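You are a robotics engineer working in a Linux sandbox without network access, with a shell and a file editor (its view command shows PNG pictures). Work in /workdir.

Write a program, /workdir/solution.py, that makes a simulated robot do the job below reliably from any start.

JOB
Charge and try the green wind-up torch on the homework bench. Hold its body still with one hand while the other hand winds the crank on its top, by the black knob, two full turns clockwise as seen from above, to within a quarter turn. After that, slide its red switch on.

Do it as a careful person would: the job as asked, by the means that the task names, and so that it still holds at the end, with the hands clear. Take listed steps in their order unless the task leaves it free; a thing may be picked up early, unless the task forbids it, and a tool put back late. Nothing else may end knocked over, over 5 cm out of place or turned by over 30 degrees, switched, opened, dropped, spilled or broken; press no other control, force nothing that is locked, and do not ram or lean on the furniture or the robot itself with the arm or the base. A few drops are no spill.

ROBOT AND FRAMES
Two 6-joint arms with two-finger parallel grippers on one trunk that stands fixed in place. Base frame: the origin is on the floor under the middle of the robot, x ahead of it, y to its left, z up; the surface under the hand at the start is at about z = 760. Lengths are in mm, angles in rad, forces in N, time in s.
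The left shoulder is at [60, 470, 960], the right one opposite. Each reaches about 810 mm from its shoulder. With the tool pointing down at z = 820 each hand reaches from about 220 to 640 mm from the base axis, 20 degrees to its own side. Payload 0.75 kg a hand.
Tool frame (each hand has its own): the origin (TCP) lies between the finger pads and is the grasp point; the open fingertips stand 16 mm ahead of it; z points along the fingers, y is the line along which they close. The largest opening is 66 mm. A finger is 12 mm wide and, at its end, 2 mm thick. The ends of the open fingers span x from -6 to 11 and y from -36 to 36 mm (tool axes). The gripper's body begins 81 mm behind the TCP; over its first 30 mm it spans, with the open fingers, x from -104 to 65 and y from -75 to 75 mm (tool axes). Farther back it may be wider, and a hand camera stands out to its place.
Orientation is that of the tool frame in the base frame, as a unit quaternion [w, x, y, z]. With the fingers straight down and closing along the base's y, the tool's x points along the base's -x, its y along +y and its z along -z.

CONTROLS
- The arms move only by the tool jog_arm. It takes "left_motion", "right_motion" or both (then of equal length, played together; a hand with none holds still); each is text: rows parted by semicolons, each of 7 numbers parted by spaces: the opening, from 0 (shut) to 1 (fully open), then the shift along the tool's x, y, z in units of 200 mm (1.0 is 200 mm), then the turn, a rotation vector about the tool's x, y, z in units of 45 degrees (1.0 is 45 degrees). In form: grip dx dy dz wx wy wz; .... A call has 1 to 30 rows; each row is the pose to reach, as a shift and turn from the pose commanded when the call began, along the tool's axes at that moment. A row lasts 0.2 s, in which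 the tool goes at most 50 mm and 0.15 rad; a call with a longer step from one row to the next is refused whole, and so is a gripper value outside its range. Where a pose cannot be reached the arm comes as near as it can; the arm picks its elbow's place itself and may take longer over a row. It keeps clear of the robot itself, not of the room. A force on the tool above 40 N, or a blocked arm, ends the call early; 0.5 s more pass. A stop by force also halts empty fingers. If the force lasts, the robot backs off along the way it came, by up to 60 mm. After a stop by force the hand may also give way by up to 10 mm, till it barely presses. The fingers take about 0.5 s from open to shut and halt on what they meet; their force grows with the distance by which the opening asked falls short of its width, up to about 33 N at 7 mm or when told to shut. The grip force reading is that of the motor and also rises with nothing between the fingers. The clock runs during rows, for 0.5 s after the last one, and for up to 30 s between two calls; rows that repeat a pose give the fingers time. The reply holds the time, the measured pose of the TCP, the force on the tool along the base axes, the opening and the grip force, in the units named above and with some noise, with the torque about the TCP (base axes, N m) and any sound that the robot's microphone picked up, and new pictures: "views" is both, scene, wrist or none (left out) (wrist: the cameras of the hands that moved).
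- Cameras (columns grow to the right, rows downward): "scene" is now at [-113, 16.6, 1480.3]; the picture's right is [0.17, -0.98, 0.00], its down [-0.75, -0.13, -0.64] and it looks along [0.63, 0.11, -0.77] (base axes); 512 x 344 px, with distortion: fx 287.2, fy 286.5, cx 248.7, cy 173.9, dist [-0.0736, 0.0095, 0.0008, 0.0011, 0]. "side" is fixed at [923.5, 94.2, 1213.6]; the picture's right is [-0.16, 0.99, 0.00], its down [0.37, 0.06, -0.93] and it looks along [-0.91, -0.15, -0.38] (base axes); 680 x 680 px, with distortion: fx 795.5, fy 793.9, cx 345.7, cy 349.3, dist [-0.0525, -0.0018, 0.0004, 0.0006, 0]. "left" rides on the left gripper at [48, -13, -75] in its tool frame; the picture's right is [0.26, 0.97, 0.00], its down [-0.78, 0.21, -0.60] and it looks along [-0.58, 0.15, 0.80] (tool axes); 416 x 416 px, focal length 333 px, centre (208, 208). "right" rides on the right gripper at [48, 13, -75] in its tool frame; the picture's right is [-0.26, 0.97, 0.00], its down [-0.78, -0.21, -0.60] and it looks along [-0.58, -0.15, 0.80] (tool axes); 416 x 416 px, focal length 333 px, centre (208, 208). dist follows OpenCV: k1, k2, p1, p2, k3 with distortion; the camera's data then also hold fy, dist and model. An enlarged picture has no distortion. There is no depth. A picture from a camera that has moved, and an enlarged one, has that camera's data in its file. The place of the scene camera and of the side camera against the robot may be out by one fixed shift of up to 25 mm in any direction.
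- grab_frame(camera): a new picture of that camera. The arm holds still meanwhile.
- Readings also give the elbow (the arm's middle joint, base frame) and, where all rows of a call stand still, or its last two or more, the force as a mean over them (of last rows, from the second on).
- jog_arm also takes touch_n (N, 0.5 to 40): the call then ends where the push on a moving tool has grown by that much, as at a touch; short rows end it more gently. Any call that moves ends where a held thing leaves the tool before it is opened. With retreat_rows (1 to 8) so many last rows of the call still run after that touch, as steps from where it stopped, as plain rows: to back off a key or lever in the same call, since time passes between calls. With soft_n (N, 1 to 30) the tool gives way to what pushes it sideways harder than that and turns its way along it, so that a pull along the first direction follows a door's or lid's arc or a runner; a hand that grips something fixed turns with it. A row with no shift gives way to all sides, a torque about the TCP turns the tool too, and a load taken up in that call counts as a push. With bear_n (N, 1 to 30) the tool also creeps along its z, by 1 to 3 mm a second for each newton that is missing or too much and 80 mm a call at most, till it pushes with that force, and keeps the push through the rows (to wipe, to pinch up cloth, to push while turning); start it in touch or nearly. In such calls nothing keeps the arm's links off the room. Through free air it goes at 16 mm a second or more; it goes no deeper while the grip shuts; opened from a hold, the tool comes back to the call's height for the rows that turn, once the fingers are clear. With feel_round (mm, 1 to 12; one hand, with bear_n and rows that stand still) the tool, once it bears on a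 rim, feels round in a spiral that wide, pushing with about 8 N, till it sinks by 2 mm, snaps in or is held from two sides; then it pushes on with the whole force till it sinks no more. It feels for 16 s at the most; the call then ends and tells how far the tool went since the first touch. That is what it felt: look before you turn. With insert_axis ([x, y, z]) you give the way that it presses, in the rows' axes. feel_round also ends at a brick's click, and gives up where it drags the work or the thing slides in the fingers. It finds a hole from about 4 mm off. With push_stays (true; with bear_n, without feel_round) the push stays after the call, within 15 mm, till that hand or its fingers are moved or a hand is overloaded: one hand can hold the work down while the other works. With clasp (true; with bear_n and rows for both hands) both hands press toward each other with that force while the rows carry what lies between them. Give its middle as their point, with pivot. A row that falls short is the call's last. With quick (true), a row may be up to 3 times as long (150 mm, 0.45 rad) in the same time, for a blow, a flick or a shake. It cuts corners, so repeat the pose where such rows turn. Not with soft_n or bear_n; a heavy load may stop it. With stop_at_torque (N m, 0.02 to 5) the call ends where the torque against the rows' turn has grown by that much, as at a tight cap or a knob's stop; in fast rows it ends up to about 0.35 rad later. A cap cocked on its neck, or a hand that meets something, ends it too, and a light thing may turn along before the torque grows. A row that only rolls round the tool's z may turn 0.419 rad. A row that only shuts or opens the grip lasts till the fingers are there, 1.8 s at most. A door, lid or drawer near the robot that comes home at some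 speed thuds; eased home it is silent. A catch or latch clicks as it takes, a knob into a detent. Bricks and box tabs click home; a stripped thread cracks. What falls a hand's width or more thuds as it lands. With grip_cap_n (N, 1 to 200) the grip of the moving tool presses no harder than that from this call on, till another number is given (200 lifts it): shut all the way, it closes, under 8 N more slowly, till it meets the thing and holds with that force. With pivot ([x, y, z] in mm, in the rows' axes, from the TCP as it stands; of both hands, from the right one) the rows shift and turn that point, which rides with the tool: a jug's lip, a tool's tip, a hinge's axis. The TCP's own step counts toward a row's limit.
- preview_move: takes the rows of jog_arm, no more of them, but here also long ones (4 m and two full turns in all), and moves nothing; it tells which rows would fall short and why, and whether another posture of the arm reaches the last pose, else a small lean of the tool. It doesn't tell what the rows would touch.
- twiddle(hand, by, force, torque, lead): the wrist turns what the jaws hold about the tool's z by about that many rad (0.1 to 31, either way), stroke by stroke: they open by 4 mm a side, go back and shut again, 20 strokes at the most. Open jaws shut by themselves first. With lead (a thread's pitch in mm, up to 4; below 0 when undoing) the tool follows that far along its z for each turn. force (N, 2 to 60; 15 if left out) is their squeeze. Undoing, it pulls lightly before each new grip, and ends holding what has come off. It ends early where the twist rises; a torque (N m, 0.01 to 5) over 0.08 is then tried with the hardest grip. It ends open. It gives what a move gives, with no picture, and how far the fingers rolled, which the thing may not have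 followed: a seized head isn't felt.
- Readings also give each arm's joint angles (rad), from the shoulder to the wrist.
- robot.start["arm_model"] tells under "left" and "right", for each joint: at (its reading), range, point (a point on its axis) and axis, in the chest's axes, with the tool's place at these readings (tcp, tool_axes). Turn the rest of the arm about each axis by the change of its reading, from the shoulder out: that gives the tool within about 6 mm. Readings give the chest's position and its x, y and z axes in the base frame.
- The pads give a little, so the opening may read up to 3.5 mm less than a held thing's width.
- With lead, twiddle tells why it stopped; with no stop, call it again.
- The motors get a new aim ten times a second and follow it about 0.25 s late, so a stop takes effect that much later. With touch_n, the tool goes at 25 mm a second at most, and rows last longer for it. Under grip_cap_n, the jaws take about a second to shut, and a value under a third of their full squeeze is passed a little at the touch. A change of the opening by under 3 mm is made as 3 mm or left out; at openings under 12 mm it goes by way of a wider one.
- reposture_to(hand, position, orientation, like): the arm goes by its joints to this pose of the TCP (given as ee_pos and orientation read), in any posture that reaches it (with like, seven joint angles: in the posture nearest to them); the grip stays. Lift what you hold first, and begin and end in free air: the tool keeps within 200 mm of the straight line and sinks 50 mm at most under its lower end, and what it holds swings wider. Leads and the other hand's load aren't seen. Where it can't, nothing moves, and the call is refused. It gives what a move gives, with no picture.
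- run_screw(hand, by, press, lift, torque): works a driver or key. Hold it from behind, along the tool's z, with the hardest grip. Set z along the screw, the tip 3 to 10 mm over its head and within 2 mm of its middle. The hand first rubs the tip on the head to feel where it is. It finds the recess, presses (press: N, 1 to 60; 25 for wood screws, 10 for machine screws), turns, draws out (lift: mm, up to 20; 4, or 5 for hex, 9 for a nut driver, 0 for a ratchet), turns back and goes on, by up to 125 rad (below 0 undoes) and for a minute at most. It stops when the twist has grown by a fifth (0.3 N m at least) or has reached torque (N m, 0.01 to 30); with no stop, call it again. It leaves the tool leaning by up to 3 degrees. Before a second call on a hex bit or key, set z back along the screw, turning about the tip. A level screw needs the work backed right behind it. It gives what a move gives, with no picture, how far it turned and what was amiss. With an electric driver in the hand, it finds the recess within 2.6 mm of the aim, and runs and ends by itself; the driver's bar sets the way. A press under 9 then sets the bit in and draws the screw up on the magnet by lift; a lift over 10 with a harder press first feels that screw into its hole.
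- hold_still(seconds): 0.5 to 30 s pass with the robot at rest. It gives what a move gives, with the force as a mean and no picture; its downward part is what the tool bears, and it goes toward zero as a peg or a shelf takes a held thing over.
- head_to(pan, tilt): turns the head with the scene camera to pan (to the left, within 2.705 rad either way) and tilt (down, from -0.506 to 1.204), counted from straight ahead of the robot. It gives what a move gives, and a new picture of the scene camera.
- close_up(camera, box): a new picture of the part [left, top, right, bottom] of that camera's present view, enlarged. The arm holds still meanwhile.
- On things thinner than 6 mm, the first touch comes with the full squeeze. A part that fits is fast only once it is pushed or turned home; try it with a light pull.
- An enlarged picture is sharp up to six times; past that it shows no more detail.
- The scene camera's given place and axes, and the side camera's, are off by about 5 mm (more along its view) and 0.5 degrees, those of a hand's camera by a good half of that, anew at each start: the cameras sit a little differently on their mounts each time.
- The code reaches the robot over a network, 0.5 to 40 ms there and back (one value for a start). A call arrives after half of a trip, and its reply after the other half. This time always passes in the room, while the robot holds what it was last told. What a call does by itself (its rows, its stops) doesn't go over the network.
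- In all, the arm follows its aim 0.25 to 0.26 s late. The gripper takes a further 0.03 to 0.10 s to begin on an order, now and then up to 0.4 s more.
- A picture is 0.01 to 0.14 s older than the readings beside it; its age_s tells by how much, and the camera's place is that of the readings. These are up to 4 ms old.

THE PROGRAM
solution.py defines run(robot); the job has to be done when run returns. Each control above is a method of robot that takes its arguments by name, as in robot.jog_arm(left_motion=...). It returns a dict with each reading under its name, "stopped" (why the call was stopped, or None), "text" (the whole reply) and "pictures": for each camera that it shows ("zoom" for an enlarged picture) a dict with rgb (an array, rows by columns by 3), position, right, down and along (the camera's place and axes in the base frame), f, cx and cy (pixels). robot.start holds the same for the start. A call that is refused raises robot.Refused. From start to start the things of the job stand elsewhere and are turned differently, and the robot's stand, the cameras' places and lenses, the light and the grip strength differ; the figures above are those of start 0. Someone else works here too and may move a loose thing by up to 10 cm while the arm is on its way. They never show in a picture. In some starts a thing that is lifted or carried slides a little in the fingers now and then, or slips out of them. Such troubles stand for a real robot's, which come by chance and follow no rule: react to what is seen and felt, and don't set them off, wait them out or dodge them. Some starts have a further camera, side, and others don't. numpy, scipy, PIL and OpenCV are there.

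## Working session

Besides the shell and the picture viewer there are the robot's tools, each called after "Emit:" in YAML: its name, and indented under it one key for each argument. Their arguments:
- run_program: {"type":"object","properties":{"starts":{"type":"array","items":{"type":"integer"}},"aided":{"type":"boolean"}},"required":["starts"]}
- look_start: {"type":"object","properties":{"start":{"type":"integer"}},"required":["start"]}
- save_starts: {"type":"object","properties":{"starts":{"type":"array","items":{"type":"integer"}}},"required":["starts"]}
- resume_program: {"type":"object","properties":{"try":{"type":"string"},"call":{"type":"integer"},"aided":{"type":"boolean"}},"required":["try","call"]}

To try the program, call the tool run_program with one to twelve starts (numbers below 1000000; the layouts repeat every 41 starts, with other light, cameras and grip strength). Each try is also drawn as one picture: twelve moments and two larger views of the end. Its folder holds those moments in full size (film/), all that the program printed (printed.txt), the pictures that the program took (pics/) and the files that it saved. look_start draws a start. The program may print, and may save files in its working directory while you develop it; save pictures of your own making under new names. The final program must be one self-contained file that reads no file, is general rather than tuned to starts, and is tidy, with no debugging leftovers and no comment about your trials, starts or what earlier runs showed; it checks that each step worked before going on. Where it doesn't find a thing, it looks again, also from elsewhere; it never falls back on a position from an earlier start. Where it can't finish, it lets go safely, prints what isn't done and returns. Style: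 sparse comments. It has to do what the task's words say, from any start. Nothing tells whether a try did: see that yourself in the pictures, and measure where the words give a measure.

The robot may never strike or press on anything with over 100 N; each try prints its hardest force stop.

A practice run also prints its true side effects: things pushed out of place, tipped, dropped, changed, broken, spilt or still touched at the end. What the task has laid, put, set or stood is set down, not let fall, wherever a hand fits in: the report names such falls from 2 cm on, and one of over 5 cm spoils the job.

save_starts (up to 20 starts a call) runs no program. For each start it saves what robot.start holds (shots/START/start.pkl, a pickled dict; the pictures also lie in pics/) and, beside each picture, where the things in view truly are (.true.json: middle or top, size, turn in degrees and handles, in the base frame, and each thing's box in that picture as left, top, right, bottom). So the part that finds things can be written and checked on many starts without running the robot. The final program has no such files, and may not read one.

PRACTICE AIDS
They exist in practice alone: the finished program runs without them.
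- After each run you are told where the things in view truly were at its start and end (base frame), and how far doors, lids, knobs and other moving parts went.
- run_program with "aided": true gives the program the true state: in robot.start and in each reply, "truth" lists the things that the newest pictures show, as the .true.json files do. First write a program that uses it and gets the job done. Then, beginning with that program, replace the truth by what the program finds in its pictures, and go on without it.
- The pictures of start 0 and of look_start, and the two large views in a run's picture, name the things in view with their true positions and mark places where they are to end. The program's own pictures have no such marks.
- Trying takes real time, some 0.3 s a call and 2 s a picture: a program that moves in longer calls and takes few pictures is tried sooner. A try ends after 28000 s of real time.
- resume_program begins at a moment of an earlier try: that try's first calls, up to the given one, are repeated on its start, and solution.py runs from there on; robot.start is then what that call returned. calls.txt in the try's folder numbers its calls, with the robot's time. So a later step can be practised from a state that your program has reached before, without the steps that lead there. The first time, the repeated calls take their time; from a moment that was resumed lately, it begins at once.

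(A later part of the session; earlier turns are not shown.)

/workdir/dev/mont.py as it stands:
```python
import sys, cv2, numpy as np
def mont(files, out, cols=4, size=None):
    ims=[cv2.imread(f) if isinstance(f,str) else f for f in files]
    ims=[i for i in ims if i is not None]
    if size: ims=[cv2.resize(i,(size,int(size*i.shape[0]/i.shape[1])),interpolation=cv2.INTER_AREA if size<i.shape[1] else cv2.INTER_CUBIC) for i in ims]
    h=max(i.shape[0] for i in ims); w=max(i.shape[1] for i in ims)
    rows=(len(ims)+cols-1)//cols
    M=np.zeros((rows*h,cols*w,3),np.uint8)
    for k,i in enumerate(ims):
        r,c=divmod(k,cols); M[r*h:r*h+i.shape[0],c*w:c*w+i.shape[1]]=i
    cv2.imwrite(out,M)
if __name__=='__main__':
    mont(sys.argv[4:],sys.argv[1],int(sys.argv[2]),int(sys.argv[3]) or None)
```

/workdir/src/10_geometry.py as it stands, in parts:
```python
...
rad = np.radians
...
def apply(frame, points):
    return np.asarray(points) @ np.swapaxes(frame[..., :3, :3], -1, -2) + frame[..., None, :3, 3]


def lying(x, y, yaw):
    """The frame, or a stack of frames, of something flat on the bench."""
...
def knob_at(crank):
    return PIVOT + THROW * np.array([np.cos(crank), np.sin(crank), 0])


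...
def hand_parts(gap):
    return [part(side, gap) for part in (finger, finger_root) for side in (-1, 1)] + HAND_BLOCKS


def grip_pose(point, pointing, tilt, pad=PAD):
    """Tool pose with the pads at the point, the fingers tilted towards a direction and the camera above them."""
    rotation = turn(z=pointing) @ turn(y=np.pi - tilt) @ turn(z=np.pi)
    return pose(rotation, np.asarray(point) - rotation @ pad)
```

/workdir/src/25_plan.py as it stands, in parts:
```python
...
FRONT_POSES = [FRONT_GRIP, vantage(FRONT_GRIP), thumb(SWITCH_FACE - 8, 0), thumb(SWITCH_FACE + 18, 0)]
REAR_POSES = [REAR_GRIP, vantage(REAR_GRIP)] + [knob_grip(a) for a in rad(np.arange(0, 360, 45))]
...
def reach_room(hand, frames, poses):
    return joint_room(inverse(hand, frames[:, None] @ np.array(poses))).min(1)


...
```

```bash
cd /workdir; cut -c1-190 $(ls -d runs/* | tail -1)/printed.txt | sed -n '/PEEK/,/release/p'
```

```text
    PEEK crank 269 rear err [ 1.6  0.4 -2.1] front [-38.    1.3  22.9] [-2.2, -2.8, 27.1]  T [436.0, 60.0, 782.0] yaw 82.0 tilt 0 crank 0.1 sw -0.0
  l t=36.5 rows=2 tool=[486.6  92.4 839.2] lag=[33 -4  5  9  7 12] F=[-13.3, 19.5, 4.5] gap=15.4/14.7   T [437.0, 59.0, 782.0] yaw 81.0 tilt 0 crank 13.6 sw -0.0
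  r t=36.5 rows=2 tool=[439.   22.6 782.9] lag=[ -4 -66 -27  12   3   6] F=[-3.9, -6.0, 27.9] gap=54.7/24.8   T [437.0, 59.0, 782.0] yaw 81.0 tilt 0 crank 13.6 sw -0.0
    W crank 8 short 8.1 load 7.4 radius 36.6 z 74.1 [-6.8 35.8] torch [ 0.1 -0.2] -0.1
      V crank 15 pad angle 14 radius 36.0 z 73.2 [22, 19, 0, 25, 2] [43, 21, 0, 29, 2]
  l t=37.5 rows=2 tool=[481.5  84.  839. ] lag=[ 33  39 -12  11  -7   6] F=[28.3, -7.7, -11.1] gap=15.4/14.7   T [436.0, 60.0, 782.0] yaw 82.0 tilt 0 crank 26.9 sw 0.0
  r t=37.5 rows=2 tool=[438.6  22.8 782.8] lag=[ -1 -64 -24   7   7   4] F=[-9.4, -8.8, 25.4] gap=54.7/25.1   T [436.0, 60.0, 782.0] yaw 82.0 tilt 0 crank 26.9 sw 0.0
    W crank 20 short 4.8 load 8.9 radius 36.9 z 73.9 [-6.8 37.8] torch [-0.4 -0. ] 0.1
      V crank 27 pad angle 29 radius 36.3 z 72.7 [24, 29, 1, 16, 3] [46, 33, 2, 24, 3]
  l t=38.5 rows=2 tool=[471.9  76.9 839.4] lag=[ 32  39 -13  10 -13   3] F=[30.1, -10.0, -10.9] gap=15.4/14.5   T [434.0, 61.0, 783.0] yaw 83.0 tilt 0 crank 42.2 sw 0.0
  r t=38.5 rows=2 tool=[437.   24.1 782.3] lag=[  8 -61 -24  12  14 -19] F=[-11.1, -9.3, 26.5] gap=54.7/25.1   T [434.0, 61.0, 783.0] yaw 83.0 tilt 0 crank 42.2 sw 0.0
    W crank 36 short 2.4 load 9.6 radius 38.2 z 74.3 [-6.8 39.3] torch [-2.4  1.4] 1.0
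      V crank 42 pad angle 46 radius 38.1 z 72.6 [25, 28, 6, 17, 7] [47, 33, 7, 23, 8]
  l t=39.5 rows=2 tool=[454.   71.5 840.5] lag=[ 24  34  -9  -3 -13   4] F=[29.2, -13.4, -11.0] gap=15.4/15.2   T [429.0, 64.0, 783.0] yaw 84.0 tilt 1 crank 64.2 sw 0.0
  r t=39.5 rows=2 tool=[433.   27.1 781.7] lag=[ 26 -61 -18  24  12 -39] F=[-1.3, 4.7, 23.5] gap=55.0/24.9   T [429.0, 64.0, 783.0] yaw 84.0 tilt 1 crank 64.2 sw 0.0
    W crank 59 short -1.8 load 9.0 radius 40.1 z 75.5 [-6.8 39.8] torch [-6.6  4.5] 1.6
      V crank 63 pad angle 67 radius 41.1 z 72.3 [22, 27, 10, 14, 0] [22, 32, 14, 27, 14]
  l t=40.5 rows=2 tool=[427.5  70.1 840.2] lag=[  3  35 -15  -4   2  -2] F=[22.1, -17.3, -10.3] gap=14.5/12.6   T [429.0, 64.0, 782.0] yaw 84.0 tilt 0 crank 108.8 sw 0.0
  r t=40.5 rows=2 tool=[432.3  27.6 780.7] lag=[ 37 -60 -23  27  14 -24] F=[-3.6, 5.8, 21.2] gap=55.0/24.8   T [429.0, 64.0, 782.0] yaw 84.0 tilt 0 crank 108.8 sw 0.0
    W crank 96 short -10.0 load 6.0 radius 43.3 z 75.2 [-6.8 40.6] torch [-7.2  5. ] 0.9
      V crank 108 pad angle 104 radius 44.0 z 72.5 [44, 34, 8, 12, 15] [44, 34, 11, 20, 15]
  l t=41.5 rows=2 tool=[412.5  80.9 841. ] lag=[-18  37 -18  -3   7  -8] F=[17.5, -22.2, -10.3] gap=13.3/13.1   T [429.0, 64.0, 782.0] yaw 84.0 tilt 0 crank 141.1 sw 0.0
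  r t=41.5 rows=2 tool=[432.4  27.5 780.4] lag=[ 34 -65 -29  28   4 -16] F=[3.4, 16.0, 21.3] gap=55.0/24.9   T [429.0, 64.0, 782.0] yaw 84.0 tilt 0 crank 141.1 sw 0.0
    W crank 122 short -3.9 load 4.8 radius 45.4 z 75.9 [-6.8 40.6] torch [-7.   4.8] 0.7
      V crank 122 pad angle 128 radius 44.1 z 73.5 [33, 33, 0, 1, 0] [37, 33, 1, 19, 0]
  l t=42.5 rows=2 tool=[407.2  94.9 841.4] lag=[-20  37 -12 -14   7   8] F=[15.9, -20.8, -12.0] gap=13.3/13.1   T [429.0, 64.0, 782.0] yaw 84.0 tilt 0 crank 166.3 sw 0.0
  r t=42.5 rows=2 tool=[432.3  27.3 780.2] lag=[ 28 -67 -30  31  -2 -15] F=[2.3, 12.1, 19.3] gap=55.0/25.1   T [429.0, 64.0, 782.0] yaw 84.0 tilt 0 crank 166.3 sw 0.0
    W crank 142 short 0.2 load 4.9 radius 42.7 z 76.4 [-6.8 40.3] torch [-7.1  4.6] 0.7
      V crank 142 pad angle 150 radius 40.3 z 74.7 [10, 7, 0, 0, 0] [10, 7, 0, 30, 0]
  l t=43.5 rows=2 tool=[407.7 107.6 842.2] lag=[-20  37 -16  -6   8   0] F=[16.8, -21.7, -12.4] gap=13.3/12.6   T [428.0, 64.0, 782.0] yaw 84.0 tilt 0 crank 187.1 sw 0.0
  r t=43.5 rows=2 tool=[432.1  27.1 780.2] lag=[ 24 -68 -31  32  -5 -14] F=[-2.5, 9.7, 19.3] gap=55.0/25.5   T [428.0, 64.0, 782.0] yaw 84.0 tilt 0 crank 187.1 sw 0.0
    W crank 159 short 2.1 load 5.5 radius 38.6 z 77.2 [-6.8 39.1] torch [-7.3  4.4] 0.8
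      V crank 159 pad angle 165 radius 36.4 z 74.2 [18, 0, 0, 0, 0] [18, 0, 0, 29, 0]
  l t=44.5 rows=2 tool=[411.2 117.7 842.6] lag=[-24  35 -13 -15  -8   1] F=[19.0, -24.7, -13.3] gap=13.3/12.8   T [428.0, 64.0, 782.0] yaw 84.0 tilt 0 crank 204.4 sw 0.0
  r t=44.5 rows=2 tool=[431.6  27.1 780.1] lag=[ 19 -68 -36  33  -1 -12] F=[7.3, 16.8, 21.7] gap=54.7/25.3   T [428.0, 64.0, 782.0] yaw 84.0 tilt 0 crank 204.4 sw 0.0
    W crank 173 short 3.4 load 6.5 radius 34.4 z 77.6 [-6.8 37.4] torch [-8.1  4.5] 1.0
      V crank 173 pad angle 179 radius 31.9 z 74.5 [29, 0, 0, 0, 1] [33, 0, 0, 38, 3]
  l t=45.4 rows=2 tool=[413.3 125.5 843.5] lag=[-29  35 -12 -23   1   6] F=[18.6, -24.6, -12.7] gap=13.8/14.2   T [425.0, 65.0, 782.0] yaw 84.0 tilt 0 crank 216.9 sw 0.0
  r t=45.4 rows=2 tool=[429.   27.7 779.2] lag=[ 18 -69 -35  37  -2 -14] F=[6.9, 15.8, 21.4] gap=55.0/24.5   T [425.0, 65.0, 782.0] yaw 84.0 tilt 0 crank 216.9 sw 0.0
    W crank 186 short 4.6 load 7.9 radius 31.5 z 78.5 [-6.8 34.7] torch [-11.    5.1] 1.4
      V crank 216 pad angle 201 radius 29.7 z 76.6 [45, 0, 0, 21, 1] [45, 0, 0, 23, 1]
  l t=46.4 rows=2 tool=[417.2 131.5 843.5] lag=[-35  -5   2 -28  -1   8] F=[-4.0, -12.9, 0.4] gap=14.3/15.2   T [424.0, 66.0, 782.0] yaw 83.0 tilt 0 crank 226.7 sw 0.0
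  r t=46.4 rows=2 tool=[427.6  28.  777.9] lag=[ 16 -70 -36  31  -9  -9] F=[1.9, 10.2, 20.4] gap=54.7/24.8   T [424.0, 66.0, 782.0] yaw 83.0 tilt 0 crank 226.7 sw 0.0
    W crank 198 short 4.8 load 9.3 radius 29.5 z 78.6 [-6.8 31.9] torch [-12.5   5.3] 1.7
      V crank 225 pad angle 214 radius 28.8 z 76.3 [45, 0, 0, 22, 3] [45, 0, 0, 22, 3]
  l t=47.9 rows=2 tool=[423.1 138.8 844. ] lag=[-35  -5   4 -23   8   6] F=[-11.2, -8.4, 0.2] gap=15.2/13.7   T [423.0, 67.0, 782.0] yaw 83.0 tilt 0 crank 238.5 sw 0.0
  r t=47.9 rows=2 tool=[426.2  28.3 777.5] lag=[ 10 -71 -38  31 -12  -1] F=[1.6, 8.2, 21.7] gap=54.7/24.7   T [423.0, 67.0, 782.0] yaw 83.0 tilt 0 crank 238.5 sw 0.0
    W crank 215 short 1.4 load 9.8 radius 28.8 z 79.1 [-10.1  31.9] torch [-14.    5.6] 1.8
      V crank 237 pad angle 232 radius 29.7 z 77.3 [48, 0, 0, 24, 10] [48, 0, 0, 25, 12]
  l t=48.9 rows=2 tool=[431.7 144.4 844.3] lag=[-35 -10  13 -16   8   8] F=[-20.5, -1.3, 2.6] gap=15.4/15.0   T [422.0, 67.0, 782.0] yaw 83.0 tilt 0 crank 252.8 sw 0.0
  r t=48.9 rows=2 tool=[425.9  28.2 777.3] lag=[ -1 -71 -38  24 -16   9] F=[7.7, 10.9, 20.8] gap=54.7/25.3   T [422.0, 67.0, 782.0] yaw 83.0 tilt 0 crank 252.8 sw 0.0
    W crank 236 short -0.1 load 9.7 radius 30.6 z 79.3 [-13.7  31.9] torch [-14.4   5.4] 1.9
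      V crank 252 pad angle 251 radius 32.3 z 77.8 [51, 0, 0, 22, 7] [51, 0, 0, 23, 12]
  l t=49.9 rows=2 tool=[443.7 146.7 844.1] lag=[-28 -13  18  -5  12   5] F=[-23.9, 4.8, 5.6] gap=15.4/14.4   T [423.0, 66.0, 783.0] yaw 82.0 tilt 0 crank 270.1 sw -0.0
  r t=49.9 rows=2 tool=[426.   27.8 777.4] lag=[-12 -70 -35  27 -19  10] F=[10.4, 9.7, 22.2] gap=54.7/25.0   T [423.0, 66.0, 783.0] yaw 82.0 tilt 0 crank 270.1 sw -0.0
    W crank 257 short -1.0 load 9.4 radius 33.0 z 79.1 [-16.9  31.9] torch [-14.2   5. ] 1.7
      V crank 269 pad angle 270 radius 34.9 z 77.6 [53, 0, 0, 21, 8] [53, 0, 0, 24, 13]
  l t=50.9 rows=2 tool=[458.7 144.5 843.9] lag=[-13 -14  19  -3  10   8] F=[-22.8, 10.1, 7.0] gap=15.4/14.2   T [423.0, 66.0, 783.0] yaw 82.0 tilt 0 crank 295.2 sw 0.0
  r t=50.9 rows=2 tool=[425.8  27.8 777.4] lag=[-18 -68 -30  26 -19   9] F=[8.3, 3.5, 20.3] gap=54.7/24.6   T [423.0, 66.0, 783.0] yaw 82.0 tilt 0 crank 295.2 sw 0.0
    W crank 283 short -3.5 load 8.4 radius 36.2 z 78.9 [-19.8  31.9] torch [-14.4   5. ] 1.7
      V crank 297 pad angle 296 radius 38.1 z 77.7 [51, 0, 0, 26, 8] [51, 0, 0, 29, 8]
  l t=51.9 rows=2 tool=[468.8 132.9 843.1] lag=[  2 -14  13   3   8   6] F=[-20.1, 15.3, 7.7] gap=15.2/14.7   T [423.0, 66.0, 783.0] yaw 82.0 tilt 0 crank 318.7 sw 0.0
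  r t=51.9 rows=2 tool=[425.8  27.7 777.4] lag=[-16 -65 -26  20 -11   9] F=[4.9, -1.6, 21.6] gap=54.7/24.9   T [423.0, 66.0, 783.0] yaw 82.0 tilt 0 crank 318.7 sw 0.0
    W crank 307 short -2.7 load 7.6 radius 35.6 z 78.1 [-21.9  31.9] torch [-14.5   4.9] 1.7
      V crank 320 pad angle 318 radius 36.6 z 77.7 [41, 0, 0, 26, 6] [49, 0, 0, 27, 7]
  l t=53.0 rows=2 tool=[473.6 120.9 842.6] lag=[ 14 -19  17  -4   4  15] F=[-18.5, 16.9, 8.5] gap=15.2/13.5   T [423.0, 66.0, 783.0] yaw 82.0 tilt 0 crank 336.1 sw 0.0
  r t=53.0 rows=2 tool=[426.   27.6 777.4] lag=[ -9 -62 -24  14  -2  12] F=[-2.3, -5.2, 23.5] gap=54.7/24.8   T [423.0, 66.0, 783.0] yaw 82.0 tilt 0 crank 336.1 sw 0.0
    W crank 328 short -0.4 load 7.4 radius 35.5 z 77.6 [-23.5  31.9] torch [-14.2   4.8] 1.5
      V crank 338 pad angle 339 radius 35.5 z 77.1 [29, 0, 0, 22, 3] [46, 0, 0, 24, 3]
  l t=54.0 rows=2 tool=[475.4 107.9 842.4] lag=[ 20 -18   6   3  12  14] F=[-18.7, 19.2, 9.1] gap=15.2/14.6   T [423.0, 66.0, 783.0] yaw 82.0 tilt 0 crank 353.5 sw 0.0
  r t=54.0 rows=2 tool=[426.2  27.4 777.3] lag=[ -3 -61 -20  13   3  10] F=[-9.9, -11.7, 24.3] gap=54.7/25.0   T [423.0, 66.0, 783.0] yaw 82.0 tilt 0 crank 353.5 sw 0.0
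    W crank 348 short -0.2 load 7.4 radius 36.2 z 77.4 [-24.8  31.9] torch [-14.    4.6] 1.4
      V crank 355 pad angle 359 radius 35.5 z 76.5 [24, 14, 0, 19, 0] [43, 14, 0, 22, 0]
  l t=55.0 rows=2 tool=[472.8  96.7 842.2] lag=[ 28 -24  12  -7  -2  13] F=[-9.4, 16.1, 8.8] gap=15.4/14.4   T [423.0, 66.0, 782.0] yaw 82.0 tilt 0 crank 369.1 sw 0.0
  r t=55.0 rows=2 tool=[426.3  27.6 776.9] lag=[  7 -58 -20   8   9   6] F=[-6.2, -4.9, 25.3] gap=54.7/25.2   T [423.0, 66.0, 782.0] yaw 82.0 tilt 0 crank 369.1 sw 0.0
    W crank 367 short 0.9 load 7.6 radius 37.2 z 77.2 [-26.   31.9] torch [-13.9   4.7] 1.5
      V crank 369 pad angle 17 radius 36.7 z 75.8 [23, 29, 0, 19, 2] [44, 32, 2, 22, 2]
  l t=56.0 rows=2 tool=[469.4  89.7 842. ] lag=[ 36  34 -15   4  -5   2] F=[28.1, -6.3, -7.0] gap=15.0/13.1   T [423.0, 66.0, 782.0] yaw 82.0 tilt 0 crank 379.6 sw 0.0
  r t=56.0 rows=2 tool=[425.8  27.8 776.5] lag=[ 16 -57 -17  14  12  -6] F=[-12.8, -9.2, 24.3] gap=54.7/25.1   T [423.0, 66.0, 782.0] yaw 82.0 tilt 0 crank 379.6 sw 0.0
    W crank 379 short 5.1 load 9.2 radius 39.3 z 77.0 [-26.  31.] torch [-14.4   5. ] 1.6
      V crank 380 pad angle 29 radius 38.4 z 75.4 [23, 30, 2, 18, 4] [44, 32, 5, 24, 4]
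  l t=57.0 rows=2 tool=[457.5  79.5 843.2] lag=[ 29  29 -15  -1 -11   0] F=[21.9, -9.4, -8.5] gap=15.0/13.1   T [420.0, 67.0, 783.0] yaw 84.0 tilt 1 crank 400.7 sw 0.0
  r t=57.0 rows=2 tool=[424.6  28.9 776.5] lag=[ 26 -55 -15  14  16 -29] F=[-13.4, -4.7, 25.0] gap=55.0/24.4   T [420.0, 67.0, 783.0] yaw 84.0 tilt 1 crank 400.7 sw 0.0
    W crank 400 short -0.6 load 9.0 radius 39.8 z 78.2 [-26.  29.] torch [-16.    6.2] 2.6
      V crank 402 pad angle 50 radius 42.1 z 75.6 [24, 26, 10, 16, 8] [46, 31, 15, 25, 10]
  l t=58.1 rows=2 tool=[437.2  70.8 844.5] lag=[ 14  23 -16 -17 -12  11] F=[27.2, -18.0, -7.4] gap=13.1/12.2   T [417.0, 70.0, 784.0] yaw 86.0 tilt 3 crank 428.6 sw 0.0
  r t=58.1 rows=2 tool=[423.   30.7 775.8] lag=[ 42 -54 -19   8  19 -21] F=[-18.1, -4.5, 22.4] gap=55.4/24.7   T [417.0, 70.0, 784.0] yaw 86.0 tilt 3 crank 428.6 sw 0.0
    W crank 429 short -6.1 load 7.2 radius 42.9 z 79.6 [-26.   25.6] torch [-17.6   7.9] 2.5
      V crank 427 pad angle 73 radius 47.0 z 75.6 [18, 28, 6, 11, 0] [18, 31, 13, 21, 16]
>> release left
```

```bash
cd /workdir; R=runs/014_start1; python3 dev/mont.py /tmp/m.png 6 320 $R/w*.jpg
```

```text
(no output)
```

View /tmp/m.png

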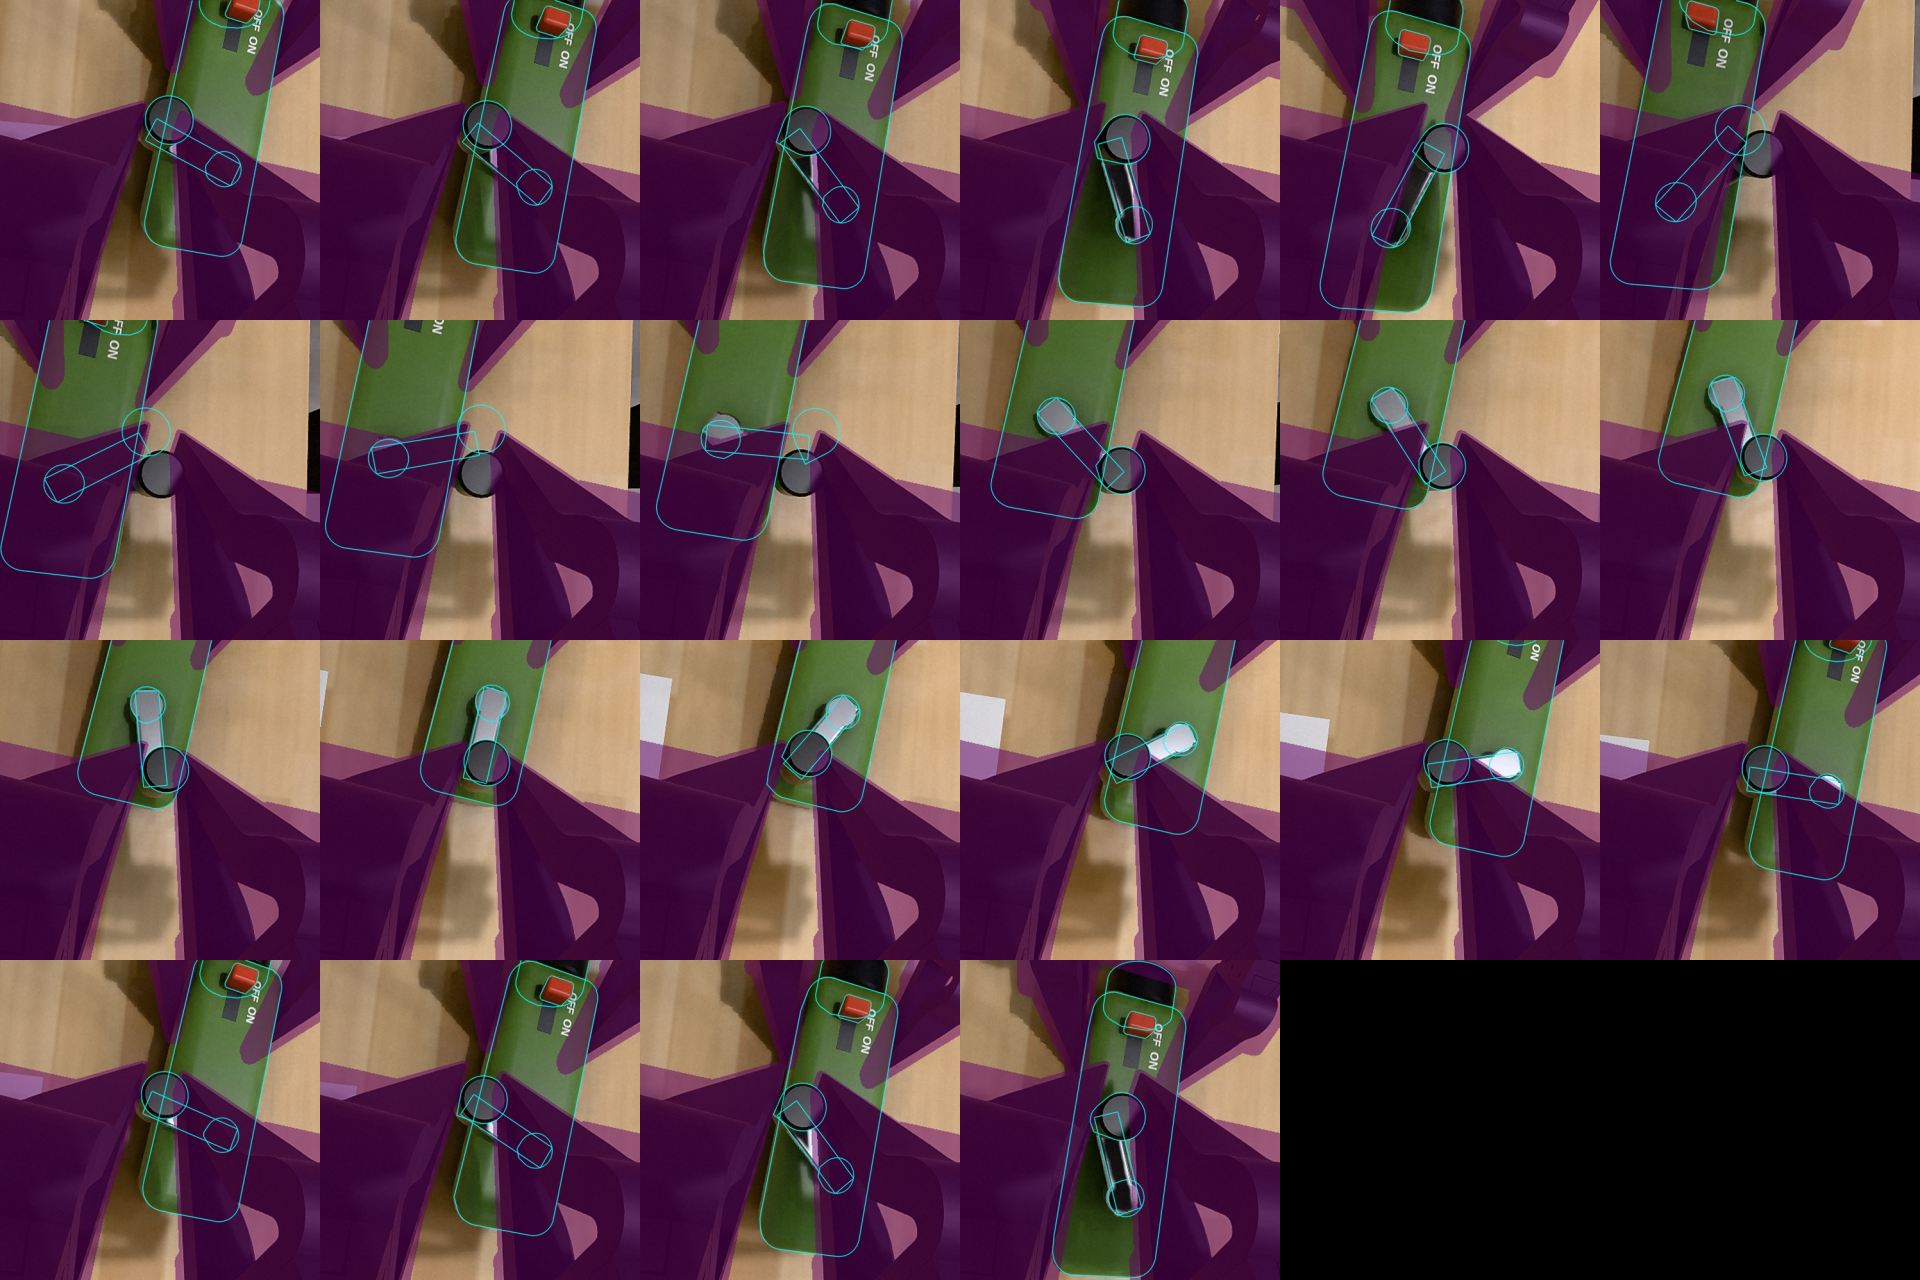

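```bash
cd /workdir; cat > dev/feas3.py <<'EOF'
import sys; sys.path.insert(0,'dev')
from tv import *
def kg(a,psi,tilt): return grip_pose(knob_at(a)+[0,0,76], np.pi+psi, rad(tilt))
PS=np.arange(-45,61,15)
for (x,y,yaw) in [(436,60,81),(400,0,90),(450,0,90),(500,0,90),(350,0,90),(400,0,70),(400,0,110),(450,0,110),(450,0,70),(500,-100,110),(450,0,45),(450,0,135)]:
    T=lying(x,y,rad(yaw))[None]
    print((x,y,yaw),'front %.2f rear %.2f'%(reach_room('right',T,FRONT_POSES)[0],reach_room('left',T,REAR_POSES[:2])[0]))
    for tilt in (20,30,40):
        print('   ',tilt,np.array([reach_room('left',T,[kg(a,rad(p),tilt) for a in rad(np.arange(0,360,45))])[0] for p in PS]))
print(PS)
# clearance between the hands
from scipy.optimize import linprog, minimize
def dist(A,B):
    D=(A[:,None]-B[None]).reshape(-1,3); 
    from scipy.optimize import nnls
    w,_=nnls(np.vstack([D.T,1e4*np.ones(len(D))]),np.r_[0,0,0,1e4]); return np.linalg.norm(D.T@w)
for hx in (-28,-42):
  H=[apply(grip_pose((hx,0,22),0,rad(40)),p) for p in hand_parts(55)]
  for tilt in (20,30,40):
    for gap in (16,66):
        print(hx,tilt,gap,np.array([min(dist(apply(kg(a,rad(p),tilt),q),h) for a in rad([135,157,180,203,225]) for q in hand_parts(gap) for h in H) for p in (0,15,30,45,60,75)]).round())
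EOF
python3 dev/feas3.py
```

```text
(436, 60, 81) front 0.25 rear 0.45
    20 [ 0.15  0.27  0.35  0.42  0.43  0.26 -0.02 -0.1 ]
    30 [ 0.06  0.24  0.36  0.45  0.34  0.22  0.06 -0.08]
    40 [-0.15  0.19  0.34  0.45  0.3   0.14 -0.02 -0.06]
(400, 0, 90) front 0.30 rear 0.30
    20 [ 0.18  0.29  0.36  0.42  0.22 -0.05 -0.07  0.2 ]
    30 [ 0.15  0.3   0.4   0.34  0.23  0.   -0.04  0.22]
    40 [ 0.11  0.28  0.41  0.29  0.13 -0.02 -0.04  0.12]
(450, 0, 90) front 0.36 rear 0.37
    20 [-0.09  0.02  0.19  0.28  0.27  0.02 -0.13  0.12]
    30 [-0.12  0.07  0.24  0.35  0.3   0.09 -0.12  0.23]
    40 [-0.15  0.08  0.26  0.36  0.2   0.04 -0.11  0.1 ]
(500, 0, 90) front 0.24 rear 0.30
    20 [-0.1  -0.09 -0.09 -0.04  0.13  0.07 -0.13  0.05]
    30 [-0.12 -0.12 -0.11  0.16  0.27  0.15 -0.12  0.13]
    40 [-0.15 -0.15  0.03  0.22  0.27  0.12 -0.11  0.11]
(350, 0, 90) front 0.24 rear 0.25
    20 [ 0.35  0.43  0.46  0.38  0.16 -0.13  0.01  0.29]
    30 [ 0.33  0.43  0.4   0.28  0.17 -0.13  0.11  0.21]
    40 [ 0.3   0.42  0.39  0.23  0.07 -0.11 -0.02  0.15]
(400, 0, 70) front 0.07 rear 0.36
    20 [-0.09  0.05  0.21  0.3   0.37  0.32  0.06 -0.13]
    30 [-0.12 -0.03  0.21  0.33  0.41  0.28  0.16 -0.13]
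    40 [-0.15 -0.15  0.18  0.33  0.37  0.2   0.05 -0.12]
(400, 0, 110) front 0.33 rear 0.08
    20 [ 0.36  0.42  0.37  0.12 -0.13  0.04  0.31  0.43]
    30 [ 0.37  0.41  0.29  0.18 -0.13  0.14  0.26  0.38]
    40 [ 0.36  0.39  0.22  0.06 -0.1   0.02  0.18  0.34]
(450, 0, 110) front 0.20 rear 0.12
    20 [ 0.17  0.27  0.34  0.18 -0.08 -0.03  0.23  0.33]
    30 [ 0.2   0.32  0.36  0.24 -0.06  0.02  0.26  0.38]
    40 [ 0.2   0.34  0.29  0.13 -0.01  0.01  0.16  0.32]
(450, 0, 70) front 0.13 rear 0.23
    20 [-0.1  -0.09 -0.09  0.06  0.2   0.28  0.12 -0.13]
    30 [-0.12 -0.12 -0.11  0.13  0.27  0.35  0.22 -0.13]
    40 [-0.15 -0.15 -0.15  0.15  0.3   0.27  0.11 -0.13]
(500, -100, 110) front 0.22 rear 0.22
    20 [-0.1  -0.1  -0.1  -0.09 -0.12 -0.09 -0.1  -0.1 ]
    30 [-0.12 -0.12 -0.12 -0.11 -0.12 -0.11 -0.12 -0.12]
    40 [-0.15 -0.15 -0.15  0.09 -0.11  0.1   0.01 -0.15]
(450, 0, 45) front -0.02 rear -0.24
    20 [-0.1  -0.1  -0.1  -0.09 -0.09 -0.09  0.1   0.19]
    30 [-0.13 -0.13 -0.12 -0.12 -0.12  0.06  0.22  0.31]
    40 [-0.16 -0.16 -0.16 -0.15 -0.15  0.12  0.28  0.23]
(450, 0, 135) front -0.24 rear -0.04
    20 [ 0.33  0.23 -0.03 -0.09  0.17  0.35  0.28  0.18]
    30 [ 0.38  0.27  0.03 -0.07  0.24  0.35  0.34  0.22]
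    40 [ 0.32  0.16  0.01 -0.01  0.12  0.28  0.36  0.22]
[-45 -30 -15   0  15  30  45  60]
-28 20 16 [32. 25. 17. 11.  8.  4.]
-28 20 66 [35. 24. 13.  1.  0.  0.]
-28 30 16 [41. 34. 26. 18. 12.  6.]
-28 30 66 [38. 30. 22. 10.  0.  0.]
-28 40 16 [41. 40. 34. 25. 16.  9.]
-28 40 66 [38. 29. 23. 16.  4.  0.]
-42 20 16 [46. 38. 30. 23. 19. 17.]
-42 20 66 [47. 37. 24. 11.  3.  0.]
-42 30 16 [54. 48. 39. 30. 24. 19.]
-42 30 66 [51. 43. 33. 18.  7.  0.]
-42 40 16 [54. 52. 47. 38. 28. 21.]
-42 40 66 [51. 43. 37. 27. 12.  0.]
```

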